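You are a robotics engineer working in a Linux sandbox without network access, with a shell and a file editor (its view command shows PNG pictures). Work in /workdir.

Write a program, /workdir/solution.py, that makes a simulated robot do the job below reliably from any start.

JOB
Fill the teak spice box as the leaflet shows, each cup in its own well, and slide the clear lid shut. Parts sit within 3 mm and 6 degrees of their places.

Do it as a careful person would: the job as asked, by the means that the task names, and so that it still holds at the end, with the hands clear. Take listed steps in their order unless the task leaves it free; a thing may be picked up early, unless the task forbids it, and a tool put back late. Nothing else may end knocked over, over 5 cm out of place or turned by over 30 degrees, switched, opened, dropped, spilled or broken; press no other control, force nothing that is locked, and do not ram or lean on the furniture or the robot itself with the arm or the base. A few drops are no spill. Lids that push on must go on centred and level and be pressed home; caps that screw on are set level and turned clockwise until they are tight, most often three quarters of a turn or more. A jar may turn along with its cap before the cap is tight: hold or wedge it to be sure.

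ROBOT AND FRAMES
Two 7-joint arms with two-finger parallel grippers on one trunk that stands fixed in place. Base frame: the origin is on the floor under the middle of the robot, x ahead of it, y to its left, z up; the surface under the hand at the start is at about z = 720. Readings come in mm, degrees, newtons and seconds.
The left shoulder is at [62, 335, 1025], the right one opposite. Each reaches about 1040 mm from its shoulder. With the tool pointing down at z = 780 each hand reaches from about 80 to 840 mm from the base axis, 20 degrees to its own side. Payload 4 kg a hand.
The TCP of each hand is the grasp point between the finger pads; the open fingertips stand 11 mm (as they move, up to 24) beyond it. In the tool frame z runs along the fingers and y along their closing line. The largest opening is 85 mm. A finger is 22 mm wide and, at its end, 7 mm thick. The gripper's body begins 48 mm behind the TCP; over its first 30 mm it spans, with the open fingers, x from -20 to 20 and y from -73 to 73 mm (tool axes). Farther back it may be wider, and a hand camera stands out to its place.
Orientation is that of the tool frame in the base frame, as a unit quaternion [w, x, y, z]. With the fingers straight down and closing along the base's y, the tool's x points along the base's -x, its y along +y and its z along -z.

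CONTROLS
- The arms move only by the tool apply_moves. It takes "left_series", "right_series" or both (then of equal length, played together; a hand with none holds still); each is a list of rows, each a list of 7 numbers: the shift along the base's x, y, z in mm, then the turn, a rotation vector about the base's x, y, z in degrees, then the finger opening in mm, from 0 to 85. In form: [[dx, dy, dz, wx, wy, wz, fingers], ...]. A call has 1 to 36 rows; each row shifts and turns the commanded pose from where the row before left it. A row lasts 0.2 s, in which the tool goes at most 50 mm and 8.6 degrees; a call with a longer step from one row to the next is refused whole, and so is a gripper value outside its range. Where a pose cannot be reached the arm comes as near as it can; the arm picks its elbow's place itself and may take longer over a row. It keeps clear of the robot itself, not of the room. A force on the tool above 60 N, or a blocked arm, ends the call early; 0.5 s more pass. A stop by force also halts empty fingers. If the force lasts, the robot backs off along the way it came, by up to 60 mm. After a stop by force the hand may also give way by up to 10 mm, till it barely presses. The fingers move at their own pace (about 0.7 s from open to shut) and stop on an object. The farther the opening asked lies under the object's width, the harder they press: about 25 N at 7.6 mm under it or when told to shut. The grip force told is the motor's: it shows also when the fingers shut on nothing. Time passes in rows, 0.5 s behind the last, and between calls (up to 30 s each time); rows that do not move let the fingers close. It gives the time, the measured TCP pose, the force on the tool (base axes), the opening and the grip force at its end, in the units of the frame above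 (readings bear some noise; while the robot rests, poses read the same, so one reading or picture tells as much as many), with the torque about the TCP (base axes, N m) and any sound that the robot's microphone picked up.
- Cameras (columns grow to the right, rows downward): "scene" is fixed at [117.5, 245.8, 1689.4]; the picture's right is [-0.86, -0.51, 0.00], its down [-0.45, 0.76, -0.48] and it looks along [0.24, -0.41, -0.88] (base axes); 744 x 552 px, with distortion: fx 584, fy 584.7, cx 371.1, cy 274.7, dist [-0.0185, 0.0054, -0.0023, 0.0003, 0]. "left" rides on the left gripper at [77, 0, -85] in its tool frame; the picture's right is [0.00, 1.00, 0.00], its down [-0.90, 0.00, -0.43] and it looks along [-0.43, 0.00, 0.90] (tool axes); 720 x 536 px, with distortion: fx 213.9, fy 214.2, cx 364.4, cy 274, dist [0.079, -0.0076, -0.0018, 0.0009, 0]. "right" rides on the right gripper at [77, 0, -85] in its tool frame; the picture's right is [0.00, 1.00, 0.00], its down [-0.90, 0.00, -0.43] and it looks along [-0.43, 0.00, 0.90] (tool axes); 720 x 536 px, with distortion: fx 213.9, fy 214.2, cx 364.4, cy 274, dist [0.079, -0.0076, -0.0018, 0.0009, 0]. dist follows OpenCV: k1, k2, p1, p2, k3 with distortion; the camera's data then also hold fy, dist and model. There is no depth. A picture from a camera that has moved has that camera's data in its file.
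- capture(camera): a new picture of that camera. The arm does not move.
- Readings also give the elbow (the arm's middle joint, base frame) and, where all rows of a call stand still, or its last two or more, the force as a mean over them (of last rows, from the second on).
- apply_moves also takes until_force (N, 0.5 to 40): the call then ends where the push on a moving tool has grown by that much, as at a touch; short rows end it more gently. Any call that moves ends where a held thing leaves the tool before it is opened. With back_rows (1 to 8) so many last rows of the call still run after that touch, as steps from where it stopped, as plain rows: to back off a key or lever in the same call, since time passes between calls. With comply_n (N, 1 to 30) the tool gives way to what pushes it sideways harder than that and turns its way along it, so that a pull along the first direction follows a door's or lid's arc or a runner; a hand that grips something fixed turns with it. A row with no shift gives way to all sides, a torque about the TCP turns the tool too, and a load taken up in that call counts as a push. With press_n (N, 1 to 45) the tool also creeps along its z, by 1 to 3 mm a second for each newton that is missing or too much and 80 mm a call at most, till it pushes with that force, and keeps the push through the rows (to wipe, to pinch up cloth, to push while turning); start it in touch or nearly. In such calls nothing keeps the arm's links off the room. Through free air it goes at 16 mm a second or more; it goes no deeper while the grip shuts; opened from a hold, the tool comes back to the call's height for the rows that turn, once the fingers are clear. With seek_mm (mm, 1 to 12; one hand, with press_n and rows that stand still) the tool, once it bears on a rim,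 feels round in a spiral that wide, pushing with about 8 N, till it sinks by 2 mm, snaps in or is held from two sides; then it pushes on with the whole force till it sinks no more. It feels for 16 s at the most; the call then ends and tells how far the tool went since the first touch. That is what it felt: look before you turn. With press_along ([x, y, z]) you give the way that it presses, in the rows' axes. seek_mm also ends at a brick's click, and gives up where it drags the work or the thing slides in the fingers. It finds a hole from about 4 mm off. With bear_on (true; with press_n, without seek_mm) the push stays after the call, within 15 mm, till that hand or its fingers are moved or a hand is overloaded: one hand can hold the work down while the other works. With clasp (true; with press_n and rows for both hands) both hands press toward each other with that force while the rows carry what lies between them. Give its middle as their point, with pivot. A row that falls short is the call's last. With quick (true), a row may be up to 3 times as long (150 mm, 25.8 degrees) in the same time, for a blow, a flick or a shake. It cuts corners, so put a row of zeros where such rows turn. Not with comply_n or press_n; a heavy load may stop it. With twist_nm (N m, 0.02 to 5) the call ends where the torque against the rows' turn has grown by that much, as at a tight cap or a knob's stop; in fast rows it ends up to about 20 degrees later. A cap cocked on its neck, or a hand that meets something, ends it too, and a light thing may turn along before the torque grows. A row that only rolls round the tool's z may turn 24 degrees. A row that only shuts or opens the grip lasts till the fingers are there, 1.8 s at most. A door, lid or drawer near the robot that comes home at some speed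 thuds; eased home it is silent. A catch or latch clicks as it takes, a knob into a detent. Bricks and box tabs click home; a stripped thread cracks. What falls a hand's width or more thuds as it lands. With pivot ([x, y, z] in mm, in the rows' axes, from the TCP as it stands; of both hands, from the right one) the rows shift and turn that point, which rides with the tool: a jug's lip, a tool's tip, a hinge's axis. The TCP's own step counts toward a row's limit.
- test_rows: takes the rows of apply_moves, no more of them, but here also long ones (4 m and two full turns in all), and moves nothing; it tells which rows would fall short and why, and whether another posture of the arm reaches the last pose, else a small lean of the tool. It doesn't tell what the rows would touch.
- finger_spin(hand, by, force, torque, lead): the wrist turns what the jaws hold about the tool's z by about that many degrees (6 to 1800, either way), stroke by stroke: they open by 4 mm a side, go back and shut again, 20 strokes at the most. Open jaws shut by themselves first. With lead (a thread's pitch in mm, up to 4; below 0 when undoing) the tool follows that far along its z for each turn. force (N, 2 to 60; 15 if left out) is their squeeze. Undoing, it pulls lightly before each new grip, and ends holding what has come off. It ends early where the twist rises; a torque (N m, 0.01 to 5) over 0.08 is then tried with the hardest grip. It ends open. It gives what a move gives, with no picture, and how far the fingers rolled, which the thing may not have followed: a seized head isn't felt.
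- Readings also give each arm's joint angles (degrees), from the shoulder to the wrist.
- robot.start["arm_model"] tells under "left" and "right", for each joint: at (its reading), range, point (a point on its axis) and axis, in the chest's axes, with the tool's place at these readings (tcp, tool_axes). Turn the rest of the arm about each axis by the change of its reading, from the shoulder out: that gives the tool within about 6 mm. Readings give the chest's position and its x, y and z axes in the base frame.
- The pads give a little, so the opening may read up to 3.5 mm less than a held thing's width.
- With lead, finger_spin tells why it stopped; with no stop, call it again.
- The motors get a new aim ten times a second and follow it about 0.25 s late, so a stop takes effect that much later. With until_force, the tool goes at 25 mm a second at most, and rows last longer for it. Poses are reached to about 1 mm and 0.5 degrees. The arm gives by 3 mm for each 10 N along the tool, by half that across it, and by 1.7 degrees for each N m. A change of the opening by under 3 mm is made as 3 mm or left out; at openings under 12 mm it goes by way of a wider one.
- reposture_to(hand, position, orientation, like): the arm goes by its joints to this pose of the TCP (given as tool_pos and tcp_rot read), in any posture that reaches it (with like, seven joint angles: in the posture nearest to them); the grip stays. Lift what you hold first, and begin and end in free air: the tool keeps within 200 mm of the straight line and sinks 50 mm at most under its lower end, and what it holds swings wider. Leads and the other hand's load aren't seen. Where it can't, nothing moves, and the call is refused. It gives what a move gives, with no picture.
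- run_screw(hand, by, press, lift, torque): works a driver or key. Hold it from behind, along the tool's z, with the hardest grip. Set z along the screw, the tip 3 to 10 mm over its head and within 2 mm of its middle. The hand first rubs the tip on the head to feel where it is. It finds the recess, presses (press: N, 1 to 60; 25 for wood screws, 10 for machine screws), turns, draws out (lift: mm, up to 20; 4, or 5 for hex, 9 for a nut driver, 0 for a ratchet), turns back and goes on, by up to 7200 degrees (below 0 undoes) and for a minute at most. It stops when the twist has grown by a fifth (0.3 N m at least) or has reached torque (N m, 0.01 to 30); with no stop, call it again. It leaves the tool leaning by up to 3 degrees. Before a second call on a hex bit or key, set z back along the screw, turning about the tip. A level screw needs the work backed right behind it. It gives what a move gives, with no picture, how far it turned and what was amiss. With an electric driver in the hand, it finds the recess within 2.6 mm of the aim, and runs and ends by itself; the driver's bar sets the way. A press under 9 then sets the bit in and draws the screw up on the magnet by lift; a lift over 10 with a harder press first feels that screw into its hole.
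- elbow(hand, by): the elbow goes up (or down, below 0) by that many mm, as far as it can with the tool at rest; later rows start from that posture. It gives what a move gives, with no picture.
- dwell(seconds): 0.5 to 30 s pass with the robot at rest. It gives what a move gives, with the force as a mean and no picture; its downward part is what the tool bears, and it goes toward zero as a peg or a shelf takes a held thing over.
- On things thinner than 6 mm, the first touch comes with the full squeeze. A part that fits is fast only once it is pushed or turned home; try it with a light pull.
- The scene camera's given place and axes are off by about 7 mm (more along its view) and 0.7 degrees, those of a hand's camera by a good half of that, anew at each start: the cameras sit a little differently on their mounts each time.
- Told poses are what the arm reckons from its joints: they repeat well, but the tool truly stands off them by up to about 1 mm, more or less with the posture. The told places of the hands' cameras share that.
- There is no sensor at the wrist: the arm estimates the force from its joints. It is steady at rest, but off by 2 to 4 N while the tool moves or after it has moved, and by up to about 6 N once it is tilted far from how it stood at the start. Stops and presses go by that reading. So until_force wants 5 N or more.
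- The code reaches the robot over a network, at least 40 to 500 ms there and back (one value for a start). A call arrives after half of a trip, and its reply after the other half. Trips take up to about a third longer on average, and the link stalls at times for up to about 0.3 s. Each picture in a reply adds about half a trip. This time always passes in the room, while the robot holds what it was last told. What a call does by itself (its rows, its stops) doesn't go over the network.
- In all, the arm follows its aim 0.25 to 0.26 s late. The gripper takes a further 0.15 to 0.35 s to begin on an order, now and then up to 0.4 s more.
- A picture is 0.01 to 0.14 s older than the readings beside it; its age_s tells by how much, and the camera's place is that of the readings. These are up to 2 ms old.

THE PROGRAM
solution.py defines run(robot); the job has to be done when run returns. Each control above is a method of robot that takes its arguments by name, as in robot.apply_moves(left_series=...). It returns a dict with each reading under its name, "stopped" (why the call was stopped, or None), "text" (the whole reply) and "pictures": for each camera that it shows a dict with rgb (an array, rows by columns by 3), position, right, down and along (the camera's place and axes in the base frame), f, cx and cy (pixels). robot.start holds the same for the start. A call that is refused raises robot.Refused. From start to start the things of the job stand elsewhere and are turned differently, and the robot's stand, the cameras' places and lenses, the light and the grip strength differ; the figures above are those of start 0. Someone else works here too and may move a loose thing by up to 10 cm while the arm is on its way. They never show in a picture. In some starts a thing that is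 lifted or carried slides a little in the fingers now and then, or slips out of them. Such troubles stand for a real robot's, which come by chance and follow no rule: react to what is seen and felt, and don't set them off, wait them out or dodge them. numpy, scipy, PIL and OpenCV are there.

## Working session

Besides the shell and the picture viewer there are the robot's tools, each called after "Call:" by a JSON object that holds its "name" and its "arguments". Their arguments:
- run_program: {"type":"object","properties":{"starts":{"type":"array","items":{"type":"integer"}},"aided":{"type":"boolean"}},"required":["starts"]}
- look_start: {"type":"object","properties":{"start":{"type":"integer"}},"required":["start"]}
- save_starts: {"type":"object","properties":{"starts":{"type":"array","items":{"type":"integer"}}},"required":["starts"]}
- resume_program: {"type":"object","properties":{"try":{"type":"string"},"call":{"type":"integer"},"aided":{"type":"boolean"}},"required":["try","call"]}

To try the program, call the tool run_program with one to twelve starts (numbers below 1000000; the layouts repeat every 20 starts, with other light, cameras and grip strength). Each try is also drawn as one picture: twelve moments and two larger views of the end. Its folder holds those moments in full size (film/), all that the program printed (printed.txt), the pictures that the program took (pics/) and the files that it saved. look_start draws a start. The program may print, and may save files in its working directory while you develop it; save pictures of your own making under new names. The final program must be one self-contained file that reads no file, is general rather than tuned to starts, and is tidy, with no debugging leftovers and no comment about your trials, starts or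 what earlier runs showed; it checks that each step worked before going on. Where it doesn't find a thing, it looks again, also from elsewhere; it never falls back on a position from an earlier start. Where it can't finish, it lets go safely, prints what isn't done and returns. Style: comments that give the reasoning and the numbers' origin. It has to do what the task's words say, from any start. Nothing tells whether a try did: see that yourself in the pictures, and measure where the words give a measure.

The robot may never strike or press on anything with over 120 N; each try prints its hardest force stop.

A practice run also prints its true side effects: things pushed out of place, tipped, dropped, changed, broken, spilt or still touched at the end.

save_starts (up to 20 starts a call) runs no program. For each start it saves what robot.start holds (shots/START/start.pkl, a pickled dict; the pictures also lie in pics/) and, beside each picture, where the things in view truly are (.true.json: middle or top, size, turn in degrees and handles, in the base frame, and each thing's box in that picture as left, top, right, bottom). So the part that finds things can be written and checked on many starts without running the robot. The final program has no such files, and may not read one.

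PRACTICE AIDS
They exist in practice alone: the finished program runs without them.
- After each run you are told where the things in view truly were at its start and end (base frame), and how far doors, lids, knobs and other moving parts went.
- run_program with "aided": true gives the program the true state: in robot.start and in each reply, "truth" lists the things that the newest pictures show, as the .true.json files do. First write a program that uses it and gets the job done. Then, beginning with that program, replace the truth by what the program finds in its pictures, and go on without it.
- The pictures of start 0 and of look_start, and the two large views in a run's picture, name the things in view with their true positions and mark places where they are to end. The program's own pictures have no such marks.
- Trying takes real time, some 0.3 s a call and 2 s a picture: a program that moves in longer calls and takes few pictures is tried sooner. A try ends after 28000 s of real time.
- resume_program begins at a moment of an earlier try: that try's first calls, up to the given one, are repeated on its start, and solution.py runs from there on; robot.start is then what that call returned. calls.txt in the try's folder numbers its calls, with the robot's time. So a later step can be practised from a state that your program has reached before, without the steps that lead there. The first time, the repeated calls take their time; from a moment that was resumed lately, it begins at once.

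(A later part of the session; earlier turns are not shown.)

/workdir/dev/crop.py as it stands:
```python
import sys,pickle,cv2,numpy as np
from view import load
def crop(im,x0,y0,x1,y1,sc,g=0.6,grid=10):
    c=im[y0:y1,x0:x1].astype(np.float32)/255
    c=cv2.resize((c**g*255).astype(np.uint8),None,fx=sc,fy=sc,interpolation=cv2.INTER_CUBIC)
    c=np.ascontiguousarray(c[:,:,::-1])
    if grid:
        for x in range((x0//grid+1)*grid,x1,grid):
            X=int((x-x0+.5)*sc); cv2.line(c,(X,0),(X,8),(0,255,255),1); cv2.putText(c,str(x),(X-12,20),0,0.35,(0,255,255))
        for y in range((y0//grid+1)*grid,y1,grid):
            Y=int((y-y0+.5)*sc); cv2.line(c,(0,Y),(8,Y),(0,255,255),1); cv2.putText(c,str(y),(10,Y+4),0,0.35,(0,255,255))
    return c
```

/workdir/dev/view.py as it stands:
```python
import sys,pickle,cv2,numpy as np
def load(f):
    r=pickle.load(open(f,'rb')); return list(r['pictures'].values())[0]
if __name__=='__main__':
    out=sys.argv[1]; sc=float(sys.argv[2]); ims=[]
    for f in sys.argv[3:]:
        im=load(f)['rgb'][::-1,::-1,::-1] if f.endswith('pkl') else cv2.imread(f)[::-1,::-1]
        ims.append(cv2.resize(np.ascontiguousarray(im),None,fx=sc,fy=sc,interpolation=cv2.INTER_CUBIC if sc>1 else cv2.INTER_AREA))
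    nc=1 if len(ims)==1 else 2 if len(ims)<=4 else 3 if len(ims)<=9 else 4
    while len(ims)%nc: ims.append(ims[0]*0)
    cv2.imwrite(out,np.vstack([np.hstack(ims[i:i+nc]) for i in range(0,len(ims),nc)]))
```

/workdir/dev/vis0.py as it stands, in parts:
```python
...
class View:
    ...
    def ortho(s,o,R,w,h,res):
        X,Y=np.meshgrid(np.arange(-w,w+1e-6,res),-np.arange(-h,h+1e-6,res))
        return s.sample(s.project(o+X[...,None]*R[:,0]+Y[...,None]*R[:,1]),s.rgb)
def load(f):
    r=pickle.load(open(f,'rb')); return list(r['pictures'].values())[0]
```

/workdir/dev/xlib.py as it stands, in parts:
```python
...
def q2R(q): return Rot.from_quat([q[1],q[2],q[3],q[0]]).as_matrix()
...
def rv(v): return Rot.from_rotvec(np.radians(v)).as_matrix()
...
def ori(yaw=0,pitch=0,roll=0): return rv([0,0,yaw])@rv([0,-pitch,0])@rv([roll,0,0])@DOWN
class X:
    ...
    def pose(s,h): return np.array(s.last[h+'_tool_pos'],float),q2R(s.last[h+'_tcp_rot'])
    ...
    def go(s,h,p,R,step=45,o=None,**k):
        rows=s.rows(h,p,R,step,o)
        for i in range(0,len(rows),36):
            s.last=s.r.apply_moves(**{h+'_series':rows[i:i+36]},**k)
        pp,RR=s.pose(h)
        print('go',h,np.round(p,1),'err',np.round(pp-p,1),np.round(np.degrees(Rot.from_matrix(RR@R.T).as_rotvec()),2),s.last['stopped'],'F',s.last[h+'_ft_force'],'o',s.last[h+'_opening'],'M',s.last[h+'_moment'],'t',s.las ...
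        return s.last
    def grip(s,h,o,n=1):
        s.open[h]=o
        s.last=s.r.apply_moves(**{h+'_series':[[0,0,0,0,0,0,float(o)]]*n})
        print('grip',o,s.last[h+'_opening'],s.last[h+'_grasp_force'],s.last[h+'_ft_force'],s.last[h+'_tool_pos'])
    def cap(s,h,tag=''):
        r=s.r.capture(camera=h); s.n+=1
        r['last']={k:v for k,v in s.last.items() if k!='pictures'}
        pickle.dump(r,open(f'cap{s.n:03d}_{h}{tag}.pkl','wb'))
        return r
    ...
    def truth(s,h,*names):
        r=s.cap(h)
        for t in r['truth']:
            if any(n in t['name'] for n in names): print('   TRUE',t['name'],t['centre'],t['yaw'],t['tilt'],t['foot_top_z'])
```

Call:
{"name": "run_program", "arguments": {"starts": [0], "aided": true}}

```text
start 0: the program ran to its end; ended at 106 s after 86 calls; force stops 0; side effects: none; picture: runs/004_start0/film.png
truly, at the start (base frame, mm): teak spice box middle [398.0, -269.0, 759.0], turned -96.0 degrees; turmeric cup middle [265.0, -192.0, 738.0], turned -154.0 degrees; mustard cup middle [364.0, 64.0, 747.0], turned 5.0 degrees; chilli cup middle [425.0, 2.0, 747.0], turned -96.0 degrees; urad cup middle [580.0, -120.0, 738.0], turned 60.0 degrees; fennel cup middle [289.0, 91.0, 738.0], turned -129.0 degrees; lentil cup middle [270.0, -32.0, 738.0], turned -105.0 degrees; cumin cup middle [496.0, -5.0, 747.0], turned -96.0 degrees; coriander cup middle [456.0, 94.0, 747.0], turned -149.0 degrees; clear sliding lid middle [405.0, -573.0, 749.0], turned 27.0 degrees; spice box board middle [395.0, -304.0, 728.0], turned -96.0 degrees; spice box leaflet middle [729.0, -337.0, 853.0], turned -104.0 degrees
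truly, at the end (base frame, mm): teak spice box middle [398.0, -265.0, 759.0], turned -96.0 degrees; turmeric cup middle [265.0, -192.0, 738.0], turned -154.0 degrees; mustard cup middle [364.0, 64.0, 747.0], turned 5.0 degrees; chilli cup middle [428.0, -301.0, 755.0], turned -96.0 degrees; urad cup middle [580.0, -120.0, 738.0], turned 60.0 degrees; fennel cup middle [289.0, 91.0, 738.0], turned -129.0 degrees; lentil cup middle [270.0, -32.0, 738.0], turned -105.0 degrees; cumin cup middle [496.0, -5.0, 747.0], turned -96.0 degrees; coriander cup middle [456.0, 94.0, 747.0], turned -149.0 degrees; clear sliding lid middle [398.0, -271.0, 789.0], turned 84.0 degrees; spice box board middle [395.0, -303.0, 728.0], turned -96.0 degrees; spice box leaflet middle [729.0, -337.0, 853.0], turned -104.0 degrees
UE clear sliding lid [373.0, -526.0, 789.0] 84.0 0 [777.0, 802.0]
go right [ 375.6 -502.7  809.6] err [0.4 0.2 0. ] [-0.15  0.17  0.13] None F [0.3, 0.7, -4.6] o 32.1 M [-0.05, -0.02, -0.03] t 88.7
   TRUE teak spice box [398.0, -269.0, 759.0] -96.0 0 [729.0, 789.0]
   TRUE clear sliding lid [376.0, -501.0, 789.0] 84.0 0 [777.0, 802.0]
[]
go right [ 380.9 -447.9  809.6] err [-0.6  0.4 -0.2] [-0.16  0.01 -0.03] None F [0.8, -1.6, -2.8] o 32.1 M [0.28, 0.07, -0.04] t 91.5
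   TRUE teak spice box [398.0, -269.0, 759.0] -96.0 0 [729.0, 789.0]
   TRUE clear sliding lid [380.0, -446.0, 789.0] 84.0 0 [776.0, 803.0]
[]
go right [ 388.7 -368.3  809.6] err [-0.3  0.4 -0.4] [-0.25 -0.07 -0.03] None F [0.7, -0.9, 0.3] o 32.1 M [-0.07, 0.05, -0.11] t 95.4
   TRUE teak spice box [398.0, -269.0, 759.0] -96.0 0 [729.0, 789.0]
   TRUE clear sliding lid [388.0, -367.0, 789.0] 84.0 0 [777.0, 802.0]
[]
go right [ 395.5 -298.6  809.6] err [ 0.  -0.9 -0.5] [ 0.48 -0.19 -0.03] None F [0.3, -1.0, -0.6] o 32.1 M [-0.06, -0.12, -0.13] t 98.9
   TRUE teak spice box [398.0, -269.0, 759.0] -96.0 0 [729.0, 789.0]
   TRUE clear sliding lid [395.0, -298.0, 789.0] 84.0 0 [777.0, 801.0]
[]
go right [ 397.4 -278.7  809.6] err [ 0.1  0.6 -0.2] [-0.16  0.01 -0.03] None F [-0.1, -0.1, -2.5] o 32.1 M [0.09, -0.21, -0.02] t 100.5
   TRUE teak spice box [398.0, -269.0, 759.0] -96.0 0 [729.0, 789.0]
   TRUE clear sliding lid [397.0, -277.0, 790.0] 84.0 0 [777.0, 802.0]
[]
go right [ 398.1 -271.8  809.6] err [-0.4 -2.6  0.3] [-0.16  0.01 -0.03] None F [-2.1, -5.7, -1.1] o 32.1 M [0.21, -0.17, -0.07] t 101.6
   TRUE teak spice box [398.0, -269.0, 759.0] -96.0 0 [729.0, 789.0]
   TRUE clear sliding lid [397.0, -273.0, 790.0] 84.0 0 [778.0, 803.0]
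[]
go right [ 398.4 -268.8  809.6] err [-0.4 -3.8  0.3] [-0.4   0.1  -0.03] stopped in row 2 (right hand): the force on the tool changed by as much as was asked; the commanded pose now lies on the row's line, as far along as the tool got F [0.3, 0.6, -3.0] o 32.1 M [-0.13, -0.02, -0.06] t 102.9
   TRUE teak spice box [398.0, -265.0, 759.0] -96.0 0 [729.0, 789.0]
   TRUE clear sliding lid [398.0, -271.0, 790.0] 84.0 0 [778.0, 803.0]
[]
grip 50 50.4 0.1 [0.7, 0.6, 0.3] [398.1, -272.7, 810.1]
go right [ 398.1 -272.7  890.1] err [-0.8  0.3  0.1] [ 0.24 -0.09 -0.12] None F [0.6, -0.2, -0.6] o 50.4 M [-0.02, 0.0, 0.01] t 105.6
   TRUE teak spice box [398.0, -265.0, 759.0] -96.0 0 [729.0, 789.0]
   TRUE clear sliding lid [398.0, -271.0, 789.0] 84.0 0 [777.0, 801.0]
```

```bash
cd /workdir; head -82 runs/004_start0/printed.txt | cut -c1-260 | sed 's/the force on the tool changed by as much as was asked; the commanded pose now lies on the row.s line, as far along as the tool got/TOUCH/' | grep -v "TRUE teak spice box \[398.0, -269.0"; ls runs/004_start0 | tr '\n' ' '; python3 dev/view.py tmp/v.png 1 runs/004_start0/cap002* runs/004_start0/cap*side* runs/004_start0/cap*hover* runs/004_start0/cap020*
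```

```text
go left [ 400  330 1000] err [-0.3  0.   0.2] [-0.1  -0.06  0.  ] None F [0.1, -0.8, -0.2] o 85.3 M [0.01, -0.32, 0.06] t 2.3
go right [425.   2. 825.] err [ 1.2 -0.6  0.6] [-0.05 -0.1  -0.11] None F [-0.1, -0.6, -0.9] o 60.3 M [0.09, 0.01, -0.06] t 5.2
go right [425.   2. 800.] err [-1.2  0.5 -0.5] [-0.05 -0.1  -0.01] None F [-0.2, 0.6, -1.5] o 60.1 M [-0.13, -0.1, -0.07] t 6.1
go right [425.   2. 800.] err [ 0.5  0.1 -0.1] [-0.05 -0.1  -0.11] None F [0.5, 0.4, -0.2] o 60.1 M [-0.03, 0.01, -0.07] t 7.6
go right [425.   2. 800.] err [-0.4 -0.7 -0.2] [-0.05 -0.1  -0.11] None F [0.5, 0.6, -0.1] o 60.3 M [-0.01, 0.08, -0.08] t 8.4
go right [425.   2. 769.] err [-0.7  0.7 -0.5] [0.25 0.26 0.51] None F [-0.3, 0.6, 0.6] o 60.1 M [-0.09, -0.04, -0.08] t 9.7
grip 40 43.5 19.2 [-0.3, 0.3, 0.2] [424.5, 2.3, 768.9]
go right [425.   2. 905.] err [0.  0.5 0.5] [ 0.    0.   -0.01] None F [0.9, -1.2, -0.7] o 43.5 M [0.14, 0.13, -0.08] t 12.8
   TRUE chilli cup [425.0, 2.0, 883.0] -96.0 0 [865.0, 902.0]
[0.7, -1.4, -0.7]
go right [425.   2. 905.] err [ 0.4 -0.1 -0.6] [-0.    0.32 -0.  ] None F [0.3, 0.4, 0.1] o 43.5 M [-0.02, 0.11, -0.08] t 16.1
go right [425.   2. 905.] err [0.4 0.4 1.6] [-0.11  0.23 -0.23] None F [0.0, -0.4, -1.3] o 43.5 M [0.1, -0.07, -0.03] t 19.1
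go right [425.   2. 905.] err [ 0.2  0.1 -0.4] [-0.24  0.08 -0.08] None F [-0.2, 0.8, -0.8] o 43.5 M [-0.12, -0.08, -0.06] t 22.0
go left [ 425  330 1000] err [ 0.6  0.1 -0.1] [-0.33  0.14  0.24] None F [-1.9, 0.8, 0.8] o 85.3 M [-0.21, -0.41, 0.17] t 25.4
go left [425 300 950] err [-0.6 -0.1  0.5] [ 0.16  0.16 -0.08] None F [-0.7, 0.3, -0.1] o 85.3 M [-0.03, -0.16, 0.23] t 28.6
go left [425 100 900] err [ 0.9 -0.2  0. ] [ 0.06 -0.06 -0.33] None F [-2.5, 0.8, -3.5] o 85.3 M [-0.5, -0.29, 0.54] t 30.5
go left [ 425  330 1000] err [0.1 0.5 0.9] [-0.32 -0.32  0.16] None F [-1.1, -1.5, 1.2] o 85.3 M [0.24, -0.45, 0.21] t 32.6
go right [425.   2. 905.] err [ 0.5 -0.2 -0.1] [-0.11 -0.02 -0.08] None F [0.7, -0.2, 0.5] o 43.5 M [-0.03, 0.04, -0.05] t 36.0
go right [ 427.1 -303.7  858.2] err [0.1 0.8 0. ] [ 0.    0.   -0.01] None F [1.4, 0.3, -0.7] o 43.5 M [-0.04, 0.17, -0.1] t 39.4
OFF [0, 0]
go right [ 427.1 -303.7  794.2] err [-0.6  0.  -0.3] [-0.1   0.05 -0.11] None F [0.5, 0.7, 0.0] o 43.5 M [-0.14, 0.07, 0.0] t 40.7
go right [ 427.1 -303.7  794.2] err [-0.   0.2  0.9] [-0.1   0.05  0.4 ] None F [-0.1, 1.6, -0.6] o 43.5 M [-0.22, -0.16, -0.06] t 41.5
go right [ 427.1 -303.7  778.2] err [0.2 0.  0. ] [-0.1   0.05 -0.11] None F [0.9, 0.2, -0.2] o 43.5 M [-0.14, 0.0, -0.07] t 43.4
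   TRUE chilli cup [427.0, -304.0, 756.0] -96.0 0 [738.0, 775.0]
OFF [1, 0]
go right [ 428.1 -303.7  794.2] err [ 0.6  0.6 -0.3] [-0.1   0.05 -0.26] None F [-0.1, -0.7, -1.2] o 43.5 M [0.18, -0.12, -0.11] t 44.2
go right [ 428.1 -303.7  794.2] err [-0.4 -0.6  0.1] [ 0.21 -0.35  0.25] None F [-0.1, -0.9, -1.5] o 43.5 M [0.17, -0.11, -0.07] t 45.0
go right [ 428.1 -303.7  778.2] err [-0.5 -0.4  8.6] [-0.1   0.05 -0.26] stopped in row 5 (right hand): TOUCH F [0.5, 0.1, 0.0] o 43.5 
   TRUE chilli cup [427.0, -305.0, 765.0] -96.0 0 [747.0, 783.0]
OFF [1.7, 0]
go right [ 428.8 -303.7  794.2] err [0.4 0.2 0.8] [-0.1   0.05  0.25] None F [0.1, -0.6, -1.0] o 43.5 M [0.02, -0.11, -0.12] t 47.5
go right [ 428.8 -303.7  794.2] err [-0.5 -0.4 -1.1] [-0.1   0.05  0.25] None F [0.6, -0.6, 0.1] o 43.5 M [0.05, 0.04, -0.09] t 48.2
go right [ 428.8 -303.7  778.2] err [-0.5  0.   9.1] [ 0.25  0.26 -0.26] stopped in row 4 (right hand): TOUCH F [-0.6, -0.7, 1.2] o 43.
   TRUE chilli cup [428.0, -304.0, 766.0] -96.0 0 [747.0, 784.0]
OFF [2.5, 0]
go right [ 429.6 -303.7  794.2] err [ 1.6 -0.4  0.2] [ 0.21 -0.35  0.25] None F [0.7, -0.4, -0.2] o 43.5 M [-0.01, 0.02, 0.04] t 50.5
go right [ 429.6 -303.7  794.2] err [-0.8  0.4  0. ] [-0.1   0.05 -0.26] None F [1.5, -0.4, -1.1] o 43.5 M [0.05, 0.15, -0.09] t 51.2
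go right [ 429.6 -303.7  778.2] err [-1.8 -0.3  8.6] [-0.06  0.41 -0.26] stopped in row 5 (right hand): TOUCH F [-1.3, 0.4, -1.8] o 43.
   TRUE chilli cup [427.0, -305.0, 765.0] -96.0 1 [747.0, 783.0]
OFF [0, 1.7]
go right [ 427.1 -302.   794.2] err [1.  0.7 0.9] [-0.2  -0.41  0.4 ] None F [0.2, 0.0, -1.9] o 43.5 M [0.1, 0.04, -0.13] t 53.7
go right [ 427.1 -302.   794.2] err [ 0.1 -0.3 -0.6] [ 0.31 -0.15 -0.11] None F [0.5, 0.5, -1.3] o 43.5 M [-0.1, -0.09, 0.0] t 54.5
go right [ 427.1 -302.   778.2] err [ 0.6 -0.5 -0.1] [-0.06  0.41 -0.11] None F [-0.1, -0.3, -0.9] o 43.5 M [0.1, -0.2, 0.06] t 56.2
   TRUE chilli cup [427.0, -303.0, 756.0] -96.0 1 [738.0, 775.0]
OFF [0, -1.7]
go right [ 427.1 -305.4  794.2] err [-0.9 -0.7 -0.2] [-0.2  -0.41 -0.01] None F [0.2, 0.8, -1.0] o 43.5 M [-0.06, 0.0, -0.09] t 57.1
go right [ 427.1 -305.4  794.2] err [0.4 0.7 0.5] [ 0.21 -0.1  -0.11] None F [-0.4, 1.0, 0.1] o 43.5 M [-0.2, -0.14, -0.04] t 57.9
go right [ 427.1 -305.4  778.2] err [0.4 1.6 8.3] [ 0.1  -0.05  0.1 ] stopped in row 5 (right hand): TOUCH F [-0.4, 0.5, 0.2] o 43.5 M 
   TRUE chilli cup [427.0, -304.0, 765.0] -96.0 1 [746.0, 783.0]
go right [ 429.6 -302.7  794.2] err [-0.5 -1.   0.9] [ 0.05 -0.15 -0.01] None F [0.0, -1.0, -1.3] o 43.5 M [0.2, -0.12, -0.12] t 60.4
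go right [ 429.6 -302.7  790.2] err [ 0.5 -0.7 -0.5] [-0.21  0.35 -0.01] None F [-0.2, -1.0, -1.4] o 43.5 M [0.18, -0.09, 0.0] t 61.1
time_s: 66.3
left_tool_pos: [425.3, 330.0, 1000.2]
left_tcp_rot: [0.001, 0.707, 0.707, 0.001]
left_ft_force: [-0.8, -0.9, 0.7]
left_mean force: [-0.52, -0.19, -0.24]
left_moment: [0.12, -0.15, 0.26]
left_opening: 85.3
left_grasp_force: 0.1
left_joint angles: [16.6, 10.6, 20.1, 104.1, -4.0, 65.8, -85 stopped in row 3 (right hand): it sank and bears again, or is held from two sides; the commanded pose is now the measured one [ 0.49096938 -0.2801325  48.6       ]
   TRUE chilli cup [427.0, -304.0, 755.0] -96.0 1 [737.0, 774.0]
grip 49 48.9 0.0 [-0.4, -0.3, -1.0] [427.7, -304.0, 776.8]
go right [ 427.7 -304.   856.8] err [-0.2 -0.1  0.3] [ 0.31  0.11 -0.01] None F [1.8, 0.2, -1.5] o 48.9 M [-0.09, 0.21, -0.17] t 69.3
   TRUE chilli cup [427.0, -305.0, 755.0] -96.0 0 [737.0, 773.0]
go right [ 400 -400  900] err [ 0.4 -0.1  0.3] [0.33 0.14 0.1 ] None F [-0.3, -0.4, -0.6] o 60.8 M [0.07, -0.15, -0.18] t 73.0
go right [ 405. -573.  821.] err [ 0.4  1.1 -0.6] [ 0.28 -0.17 -0.29] None F [0.6, -0.4, -0.3] o 60.8 M [0.11, 0.08, -0.08] t 77.7
go right [ 405. -573.  769.] err [-0.8 -0.6  0. ] [ 0.25 -0.06  0.41] None F [-0.6, 0.1, 0.0] o 60.8 M [0.06, -0.11, -0.13] t 79.2
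grip 20 32.1 24.8 [-0.5, -0.1, 0.4] [404.0, -573.6, 769.2]
go right [ 405. -573.  841.] err [0.6 0.4 1. ] [-0.08 -0.14 -0.18] None F [0.1, -0.6, -3.7] o 32.1 M [0.1, 0.05, -0.15] t 82.3
   TRUE clear sliding lid [407.0, -572.0, 822.0] 26.0 0 [809.0, 835.0]
go right [ 373.2 -527.5  833.6] err [ 0.1 -0.6  0.1] [-0.32  0.02  0.13] None F [0.5, -0.6, -2.4] o 32.1 M [0.06, 0.08, -0.06] t 84.5
go right [ 373.2 -527.5  826.6] err [-0.6  0.2 -0.2] [ 0.24 -0.09 -0.03] None F [0.3, 0.4, -1.7] o 32.1 M [0.03, -0.06, 0.03] t 85.3
   TRUE clear sliding lid [372.0, -526.0, 806.0] 84.0 0 [793.0, 819.0]
calls.txt cap001_rightcup.pkl cap002_rightcup.pkl cap003_rightcup.pkl cap004_rightheld.pkl cap005_right.pkl cap006_leftside.pkl cap007_righthover.pkl cap008_right.pkl cap009_right.pkl cap010_right.pkl cap011_right.pkl cap012_right.pkl cap013_right.pkl cap014_right.pkl cap015_right.pkl cap016_rightlid.pkl cap017_rightlidheld.pkl cap018_right.pkl cap019_right.pkl cap020_right.pkl cap021_right.pkl cap022_right.pkl cap023_right.pkl cap024_right.pkl cap025_right.pkl cap026_right.pkl cap027_right.pkl cap028_right.pkl film film.png pics printed.txt solution.py 
```

View /workdir/tmp/v.png

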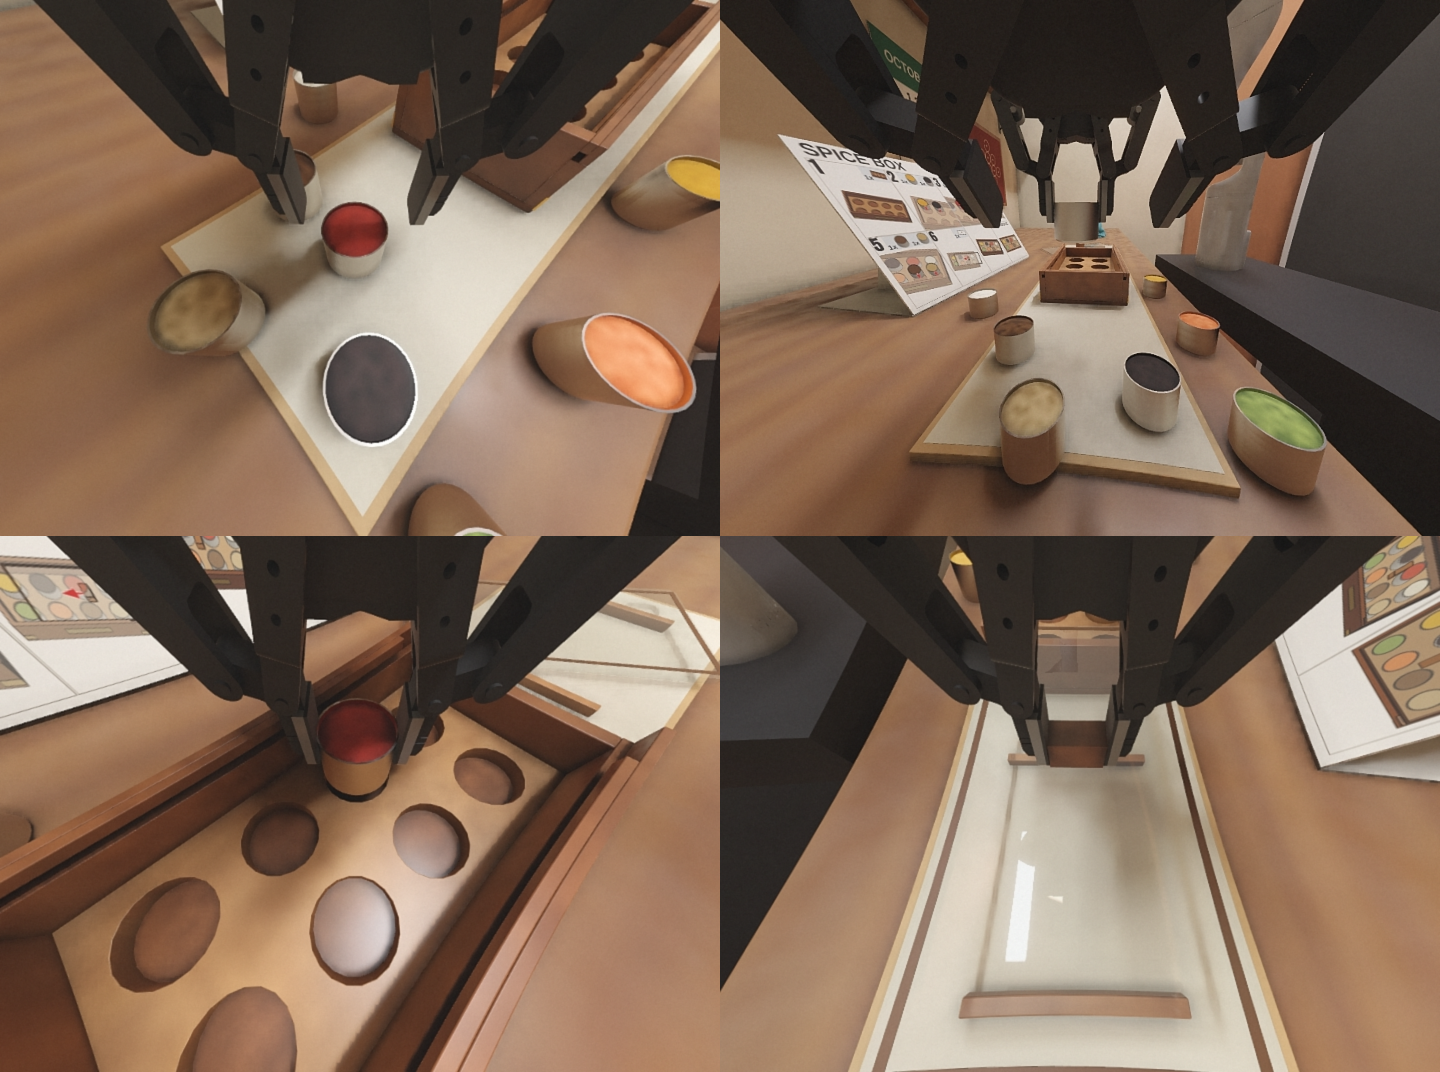

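View /workdir/runs/003_start11/pics/000_scene.png

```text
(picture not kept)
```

```bash
cd /workdir/dev; cat > m3.py <<'EOF'
from vis0 import *
from xlib import q2R
for f in sorted(glob.glob('../runs/004_start0/cap*right*.pkl'))[:16]:
    r=pickle.load(open(f,'rb')); v=View(r['pictures']['right']); L=r['last']
    a=np.radians(25.45); Rm=np.column_stack([[0,1,0],[-np.cos(a),0,-np.sin(a)],[-np.sin(a),0,np.cos(a)]])
    Rt=v.R0@Rm.T
    print(f[-22:],np.round(v.p0-Rt@[77,0,-85],1),L['right_tool_pos'],np.round(Rt.T@(v.p0-L['right_tool_pos']),1),np.round(np.degrees(Rot.from_matrix(Rt.T@q2R(L['right_tcp_rot'])).as_rotvec()),2))
v=View(load('../runs/004_start0/cap006_leftside.pkl'))
o=v.ortho(np.array([425,9,925.]),np.array([[1,0,0],[0,0,1],[0,-1,0.]]).T,70,70,.2)
o=np.ascontiguousarray(((o/255.)**.6*255).astype(np.uint8)[...,::-1])
for k in range(0,701,50):
    cv2.line(o,(k,0),(k,700),(0,255,0));cv2.line(o,(0,k),(700,k),(0,255,0))
from crop import crop
c=crop(load('../runs/004_start0/cap007_righthover.pkl')['rgb'][::-1,::-1],290,140,430,280,5)
cv2.imwrite('../tmp/v.png',np.hstack([o[:700],c]))
EOF
python3 m3.py; cd ..; cat > dev/x3.py <<'EOF'
def run(robot):
    x=X(robot); h='right'
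    B=np.array([470,-142,728.4]); a=22
    g=np.array([0,-72,60+6.])
    x.go(h,B+rv([0,0,a])@g+[0,0,150],ori(a-180+40),o=30)
    x.go(h,B+rv([0,0,a])@g+[0,0,50],ori(a-180),o=30); x.truth(h,'teak','board')
    x.go(h,B+rv([0,0,a])@g,ori(a-180),step=15); x.grip(h,0); x.truth(h,'teak','board')
    for k in range(4):
        piv=B-x.pose(h)[0]
        x.last=robot.apply_moves(right_series=[[0,0,0,0,0,-2.5,0]]*10,pivot=[float(v) for v in piv])
        print(x.last['stopped'],x.last['right_ft_force'],x.last['right_moment'],x.last['right_opening'],x.last['right_tool_pos']); x.truth(h,'teak','board')
    x.grip(h,30); x.go(h,x.pose(h)[0]+[0,0,80],x.pose(h)[1],step=20); x.truth(h,'teak','board')
EOF
cat dev/xlib.py dev/x3.py > solution.py
```

```text
t0/cap001_rightcup.pkl [426.8   1.  825.1] [426.2, 1.4, 825.6] [ 76.3   0.2 -84.5] [-0.07 -0.04 -0.04]
t0/cap002_rightcup.pkl [4.251e+02 7.000e-01 7.992e+02] [424.6, 1.3, 799.8] [ 76.2   0.  -84.4] [-0.08 -0.03 -0.03]
t0/cap003_rightcup.pkl [424.7   1.9 768. ] [424.3, 2.7, 768.5] [ 76.2  -0.2 -84.5] [ 0.03 -0.07 -0.12]
0/cap004_rightheld.pkl [425.1   1.9 768.5] [424.5, 2.3, 768.9] [ 76.3   0.2 -84.6] [-0.01  0.01 -0.13]
tart0/cap005_right.pkl [425.4   2.  905. ] [425.0, 2.5, 905.5] [ 76.4  -0.  -84.5] [-0.09 -0.   -0.02]
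/cap007_righthover.pkl [ 427.7 -304.1  794.4] [427.1, -303.5, 795.1] [ 76.2   0.1 -84.3] [ 0.    0.02 -0.11]
tart0/cap008_right.pkl [ 427.7 -304.2  777.7] [427.3, -303.7, 778.2] [ 76.3  -0.  -84.5] [-0.06 -0.02 -0.12]
tart0/cap009_right.pkl [ 428.1 -304.6  786.4] [427.6, -304.1, 786.8] [ 76.3   0.1 -84.6] [-0.03 -0.08 -0.  ]
tart0/cap010_right.pkl [ 428.7 -304.4  787. ] [428.3, -303.7, 787.3] [ 76.2  -0.1 -84.7] [-0.1  -0.09 -0.02]
tart0/cap011_right.pkl [ 428.2 -304.3  786.1] [427.8, -304.0, 786.8] [ 76.5   0.1 -84.3] [-0.02  0.03 -0.  ]
tart0/cap012_right.pkl [ 428.1 -303.2  777.6] [427.7, -302.5, 778.1] [ 76.2  -0.1 -84.5] [ 0.05  0.01 -0.07]
tart0/cap013_right.pkl [ 427.9 -304.5  786.1] [427.5, -303.8, 786.5] [ 76.2  -0.2 -84.6] [-0.08 -0.09 -0.14]
tart0/cap014_right.pkl [ 427.8 -304.4  776.2] [427.6, -304.0, 776.8] [ 76.6  -0.1 -84.4] [-0.04 -0.06 -0.04]
tart0/cap015_right.pkl [ 427.9 -304.7  856.4] [427.5, -304.1, 857.1] [ 76.3  -0.1 -84.3] [-0.05  0.01 -0.01]
t0/cap016_rightlid.pkl [ 405.5 -571.8  819.7] [405.4, -571.9, 820.4] [ 76.9   0.  -84.3] [-0.02  0.05 -0.06]
ap017_rightlidheld.pkl [ 404.4 -573.   768.8] [404.0, -573.6, 769.2] [ 76.4   0.4 -84.6] [-0.02 -0.02 -0.06]
```

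View /workdir/tmp/v.png

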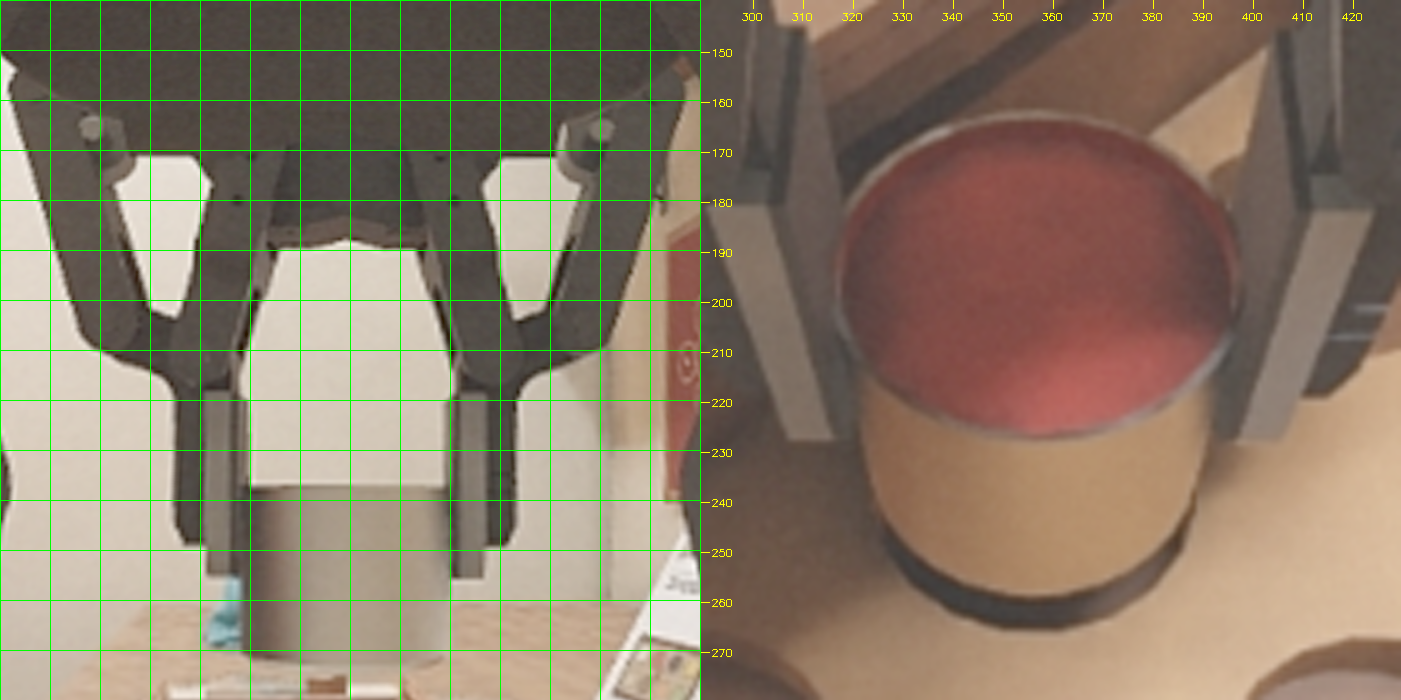

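Call:
{"name": "run_program", "arguments": {"starts": [11], "aided": true}}

```text
start 11: the program ran to its end; ended at 22 s after 17 calls; force stops 0; side effects: none; picture: runs/005_start11/film.png
truly, at the start (base frame, mm): teak spice box middle [470.0, -142.0, 759.0], turned 22.0 degrees; turmeric cup middle [298.0, 33.0, 738.0], turned 97.0 degrees; mustard cup middle [557.0, 211.0, 742.0], turned 67.0 degrees; chilli cup middle [408.0, 121.0, 747.0], turned -51.0 degrees; urad cup middle [588.0, 73.0, 738.0], turned -22.0 degrees; fennel cup middle [332.0, 150.0, 747.0], turned -52.0 degrees; lentil cup middle [390.0, 48.0, 747.0], turned -78.0 degrees; cumin cup middle [267.0, 227.0, 738.0], turned -149.0 degrees; coriander cup middle [401.0, 211.0, 747.0], turned 4.0 degrees; clear sliding lid middle [465.0, -438.0, 749.0], turned 34.0 degrees; spice box board middle [462.0, -170.0, 728.0], turned -84.0 degrees; spice box leaflet middle [813.0, -117.0, 853.0], turned -66.0 degrees
truly, at the end (base frame, mm): teak spice box middle [460.0, -114.0, 759.0], turned -54.0 degrees; turmeric cup middle [298.0, 33.0, 738.0], turned 97.0 degrees; mustard cup middle [557.0, 211.0, 742.0], turned 67.0 degrees; chilli cup middle [409.0, 121.0, 747.0], turned -51.0 degrees; urad cup middle [588.0, 73.0, 738.0], turned -22.0 degrees; fennel cup middle [332.0, 150.0, 747.0], turned -52.0 degrees; lentil cup middle [392.0, 55.0, 747.0], turned -67.0 degrees; cumin cup middle [267.0, 227.0, 738.0], turned -149.0 degrees; coriander cup middle [401.0, 211.0, 747.0], turned 4.0 degrees; clear sliding lid middle [465.0, -438.0, 749.0], turned 33.0 degrees; spice box board middle [462.0, -170.0, 728.0], turned -84.0 degrees; spice box leaflet middle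 [813.0, -117.0, 853.0], turned -66.0 degrees
go right [ 497.  -208.8  944.4] err [-0.7 -0.7 -0.3] [ 0.1   0.06 -0.15] None F [1.3, 0.6, 1.4] o 29.4 M [-0.09, 0.15, 0.11] t 3.6
go right [ 497.  -208.8  844.4] err [-0.2 -0.7 -0.3] [-0.07  0.34  0.15] None F [1.5, 1.0, -0.8] o 29.4 M [-0.23, 0.15, 0.0] t 5.2
   TRUE teak spice box [470.0, -142.0, 759.0] 22.0 0 [729.0, 789.0]
   TRUE spice box board [462.0, -170.0, 728.0] -84.0 0 [720.0, 737.0]
go right [ 497.  -208.8  794.4] err [-0.4  0.6  0.6] [-0.07 -0.25 -0.21] None F [1.1, -0.1, 0.7] o 29.4 M [0.07, 0.06, 0.04] t 6.8
grip 0 9.9 35.6 [1.8, 0.5, 1.3] [496.6, -207.8, 795.4]
   TRUE teak spice box [471.0, -142.0, 759.0] 22.0 0 [729.0, 789.0]
   TRUE spice box board [462.0, -170.0, 728.0] -84.0 0 [720.0, 737.0]
None [3.6, -0.6, 0.4] [0.02, 0.35, 0.71] 13.4 [466.2, -213.8, 794.9]
   TRUE teak spice box [460.0, -143.0, 759.0] 7.0 0 [729.0, 789.0]
   TRUE spice box board [462.0, -170.0, 728.0] -84.0 0 [720.0, 737.0]
None [1.1, -1.3, 1.5] [-0.2, 0.48, 0.92] 17.3 [435.8, -205.4, 794.8]
   TRUE teak spice box [451.0, -136.0, 759.0] -10.0 0 [729.0, 789.0]
   TRUE spice box board [462.0, -170.0, 728.0] -84.0 0 [720.0, 737.0]
None [-1.1, -0.5, -0.5] [0.04, 0.44, 1.09] 19.8 [411.3, -183.8, 794.8]
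   TRUE teak spice box [450.0, -123.0, 759.0] -29.0 0 [729.0, 789.0]
   TRUE spice box board [462.0, -170.0, 728.0] -84.0 0 [720.0, 737.0]
None [-0.7, -0.7, 1.1] [0.04, 0.18, 0.83] 20.8 [399.9, -155.6, 795.0]
   TRUE teak spice box [459.0, -114.0, 759.0] -53.0 0 [729.0, 789.0]
   TRUE spice box board [462.0, -170.0, 728.0] -84.0 0 [720.0, 737.0]
grip 30 30.1 0.1 [2.2, -0.6, -0.1] [400.8, -156.0, 795.7]
go right [ 400.8 -156.   875.7] err [ 0.3 -0.5  0.1] [-0.    0.    0.09] None F [1.2, 0.0, 0.4] o 30.1 M [-0.06, 0.14, -0.12] t 22.0
   TRUE teak spice box [460.0, -114.0, 759.0] -54.0 0 [729.0, 789.0]
   TRUE spice box board [462.0, -170.0, 728.0] -84.0 0 [720.0, 737.0]
```

```bash
cd /workdir; cat > dev/x4.py <<'EOF'
def run(robot):
    x=X(robot); h='right'
    B=np.array([470,-142,728.4]); a=22
    g=np.array([0,-72,48+11.])
    # clockwise turn: closing line 27 deg anticlockwise from the wall
    R=ori(a-90+27)
    x.go(h,B+rv([0,0,a])@g+[0,0,50],R,o=85); x.truth(h,'teak','board')
    x.go(h,B+rv([0,0,a])@g,R,step=15); x.truth(h,'teak','board')
    for k in range(3):
        piv=B-x.pose(h)[0]
        x.last=robot.apply_moves(right_series=[[0,0,0,0,0,-3,85]]*11,pivot=[float(v) for v in piv])
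        print(x.last['stopped'],x.last['right_ft_force'],x.last['right_moment'],x.last['right_opening'],x.last['right_tool_pos']); x.truth(h,'teak','board')
    x.go(h,x.pose(h)[0],rv([0,0,7])@x.pose(h)[1])
    x.go(h,x.pose(h)[0]+[0,0,80],x.pose(h)[1],step=20); r=x.cap(h)
    t=[t for t in r['truth'] if 'teak' in t['name']][0]; print(t)
    B=np.array([*t['centre'][:2],728.4]); RB=rv([0,0,t['yaw']])
    k=np.array([465,-438,761.]); R=ori(34-90)
    x.go(h,k+[0,0,100],R,o=40); x.cap(h,'lid')
    x.go(h,k+[0,0,8],R,step=15); x.grip(h,0); x.cap(h,'lidheld')
    x.go(h,k+[0,0,80],R,step=15); x.truth(h,'lid')
    R=ori(t['yaw']-90)
    z=48+24+8+.4
    x.go(h,B+RB@[285,0,z+25],R); x.go(h,B+RB@[285,0,z+4],R); x.truth(h,'lid','teak')
    x.go(h,B+RB@[257,0,z+4],R,step=4,until_force=6); x.truth(h,'lid','teak')
    x.go(h,B+RB@[257,0,z-1],R,step=4); x.truth(h,'lid','teak')
    for xx in(235,100,10,2,-60):
        x.go(h,B+RB@[xx,0,z+.5],R,step=8,**({'until_force':6} if xx>0 else {})); x.truth(h,'lid','teak')
    x.grip(h,50); x.go(h,x.pose(h)[0]+[0,0,80],R,step=20); x.truth(h,'lid','teak')
EOF
cat dev/xlib.py dev/x4.py > solution.py
```

```text
(no output)
```

Call:
{"name": "run_program", "arguments": {"starts": [11], "aided": true}}

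```text
start 11: the program ran to its end; ended at 50 s after 40 calls; force stops 0; side effects: none; picture: runs/006_start11/film.png
truly, at the start (base frame, mm): teak spice box middle [470.0, -142.0, 759.0], turned 22.0 degrees; turmeric cup middle [298.0, 33.0, 738.0], turned 97.0 degrees; mustard cup middle [557.0, 211.0, 742.0], turned 67.0 degrees; chilli cup middle [408.0, 121.0, 747.0], turned -51.0 degrees; urad cup middle [588.0, 73.0, 738.0], turned -22.0 degrees; fennel cup middle [332.0, 150.0, 747.0], turned -52.0 degrees; lentil cup middle [390.0, 48.0, 747.0], turned -78.0 degrees; cumin cup middle [267.0, 227.0, 738.0], turned -149.0 degrees; coriander cup middle [401.0, 211.0, 747.0], turned 4.0 degrees; clear sliding lid middle [465.0, -438.0, 749.0], turned 34.0 degrees; spice box board middle [462.0, -170.0, 728.0], turned -84.0 degrees; spice box leaflet middle [813.0, -117.0, 853.0], turned -66.0 degrees
truly, at the end (base frame, mm): teak spice box middle [451.0, -90.0, 759.0], turned -69.0 degrees; turmeric cup middle [298.0, 33.0, 738.0], turned 97.0 degrees; mustard cup middle [557.0, 211.0, 742.0], turned 67.0 degrees; chilli cup middle [409.0, 121.0, 747.0], turned -51.0 degrees; urad cup middle [588.0, 73.0, 738.0], turned -22.0 degrees; fennel cup middle [332.0, 150.0, 747.0], turned -52.0 degrees; lentil cup middle [385.0, 59.0, 747.0], turned -78.0 degrees; cumin cup middle [267.0, 227.0, 738.0], turned -149.0 degrees; coriander cup middle [401.0, 211.0, 747.0], turned 4.0 degrees; clear sliding lid middle [453.0, -94.0, 789.0], turned -69.0 degrees; spice box board middle [462.0, -170.0, 728.0], turned -84.0 degrees; spice box leaflet middle [813.0, -117.0, 853.0], turned -66.0 degrees
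 [ 575.1 -413.1  812.8] err [ 0.6 -0.5  0.9] [-0.09 -0.13 -0.38] None F [1.2, -0.7, -1.5] o 17.9 M [-0.02, 0.17, 0.15] t 26.9
   TRUE teak spice box [473.0, -147.0, 759.0] -69.0 0 [729.0, 789.0]
   TRUE clear sliding lid [575.0, -415.0, 795.0] -70.0 1 [781.0, 808.0]
go right [ 565.1 -386.9  812.8] err [-0.5  0.3 -0.1] [0.   0.   0.09] None F [0.7, 0.5, -1.8] o 17.9 M [-0.14, 0.07, 0.04] t 29.3
   TRUE teak spice box [473.0, -147.0, 759.0] -69.0 0 [729.0, 789.0]
   TRUE clear sliding lid [565.0, -388.0, 794.0] -69.0 1 [780.0, 807.0]
go right [ 565.1 -386.9  807.8] err [-0.4 -0.1  0.5] [ 0.18  0.27 -0.02] None F [1.4, -0.8, -1.2] o 17.9 M [0.18, 0.22, -0.01] t 30.5
   TRUE teak spice box [473.0, -147.0, 759.0] -69.0 0 [729.0, 789.0]
   TRUE clear sliding lid [565.0, -388.0, 789.0] -69.0 1 [776.0, 803.0]
go right [ 557.2 -366.4  809.3] err [ 1.1 -0.3 -0.3] [ 0.    0.   -0.02] None F [1.0, 0.2, -1.9] o 17.9 M [-0.01, 0.15, 0.0] t 32.1
   TRUE teak spice box [473.0, -147.0, 759.0] -69.0 0 [729.0, 789.0]
   TRUE clear sliding lid [558.0, -368.0, 790.0] -69.0 0 [777.0, 803.0]
go right [ 508.8 -240.4  809.3] err [ 0.3 -0.3 -0.4] [-0.02  0.11  0.09] None F [0.8, -0.9, -1.7] o 17.9 M [0.17, 0.08, 0.02] t 38.3
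   TRUE teak spice box [473.0, -147.0, 759.0] -69.0 0 [729.0, 789.0]
   TRUE clear sliding lid [509.0, -242.0, 790.0] -69.0 0 [777.0, 802.0]
go right [ 476.6 -156.3  809.3] err [-0.7 -0.3 -0.2] [0.   0.   0.09] None F [0.9, -0.5, -1.6] o 17.9 M [0.02, 0.02, 0.04] t 42.7
   TRUE teak spice box [473.0, -147.0, 759.0] -69.0 0 [729.0, 789.0]
   TRUE clear sliding lid [477.0, -158.0, 790.0] -69.0 0 [777.0, 803.0]
go right [ 473.7 -148.9  809.3] err [ 0.7 -1.5 -0.2] [-0.11 -0.02  0.2 ] None F [3.2, -3.8, -1.2] o 17.9 M [0.12, 0.07, 0.02] t 43.9
   TRUE teak spice box [473.0, -147.0, 759.0] -69.0 0 [729.0, 789.0]
   TRUE clear sliding lid [475.0, -151.0, 790.0] -69.0 0 [777.0, 803.0]
go right [451.5 -91.  809.3] err [ 0.5 -2.3 -0.3] [-0.2  -0.15 -0.15] None F [3.6, -4.7, -3.7] o 17.9 M [-0.23, 0.06, -0.14] t 46.2
   TRUE teak spice box [451.0, -90.0, 759.0] -69.0 0 [729.0, 789.0]
   TRUE clear sliding lid [453.0, -94.0, 790.0] -69.0 0 [777.0, 803.0]
grip 50 50.6 0.1 [2.1, -1.5, 0.0] [451.9, -93.3, 809.2]
go right [451.9 -93.3 889.2] err [-1.4  3.4  0.1] [ 0.23  0.04 -0.27] None F [1.5, 0.9, 0.5] o 50.6 M [-0.14, 0.22, 0.08] t 49.6
   TRUE teak spice box [451.0, -90.0, 759.0] -69.0 0 [729.0, 789.0]
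   TRUE clear sliding lid [453.0, -94.0, 789.0] -69.0 0 [777.0, 801.0]
```

```bash
cd /workdir; d=$(ls -d runs/*_start11 | tail -1); head -18 $d/printed.txt | cut -c1-200; python3 dev/view.py tmp/v.png 1 $d/cap004* $d/cap010* $d/cap013* $d/cap018*
```

```text
go right [ 497.  -208.8  837.4] err [-0.3  0.1  0.4] [ 0.04  0.11 -0.33] None F [1.2, -0.4, 1.2] o 85.1 M [-0.03, 0.2, -0.07] t 1.8
   TRUE teak spice box [470.0, -142.0, 759.0] 22.0 0 [729.0, 789.0]
   TRUE spice box board [462.0, -170.0, 728.0] -84.0 0 [720.0, 737.0]
go right [ 497.  -208.8  787.4] err [ 0.7 -0.1 -0.5] [0.04 0.11 0.4 ] None F [1.5, 1.0, 1.1] o 85.1 M [-0.28, 0.21, 0.02] t 3.4
   TRUE teak spice box [470.0, -142.0, 759.0] 22.0 0 [729.0, 789.0]
   TRUE spice box board [462.0, -170.0, 728.0] -84.0 0 [720.0, 737.0]
None [1.2, -1.6, 1.1] [0.14, 0.16, 1.12] 85.8 [456.4, -212.8, 787.8]
   TRUE teak spice box [470.0, -142.0, 759.0] -3.0 0 [729.0, 789.0]
   TRUE spice box board [462.0, -170.0, 728.0] -84.0 0 [720.0, 737.0]
None [2.2, -1.1, 4.9] [0.22, 0.28, 1.1] 85.8 [420.1, -193.9, 787.6]
   TRUE teak spice box [472.0, -143.0, 759.0] -36.0 0 [729.0, 789.0]
   TRUE spice box board [462.0, -170.0, 728.0] -84.0 0 [720.0, 737.0]
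None [0.6, -2.3, 4.4] [0.08, -0.04, 1.18] 85.8 [400.3, -159.2, 787.8]
   TRUE teak spice box [473.0, -147.0, 759.0] -69.0 0 [729.0, 789.0]
   TRUE spice box board [462.0, -170.0, 728.0] -84.0 0 [720.0, 737.0]
go right [ 400.3 -159.2  787.8] err [-1.3  0.8 -0.9] [-0.1   0.22 -1.81] None F [2.7, 0.4, 0.3] o 85.1 M [-0.18, 0.26, -0.04] t 13.2
go right [ 399.  -158.4  866.9] err [ 1.  -0.3  1. ] [ 0.1   0.05 -0.11] None F [0.3, -0.4, 0.0] o 85.1 M [-0.07, -0.01, 0.02] t 14.6
{'name': 'teak spice box', 'centre': [473.0, -147.0, 759.0], 'size': [282.0, 154.0, 60.0], 'yaw': -69.0, 'tilt': 0, 'foot_top_z': [729.0, 789.0]}
```

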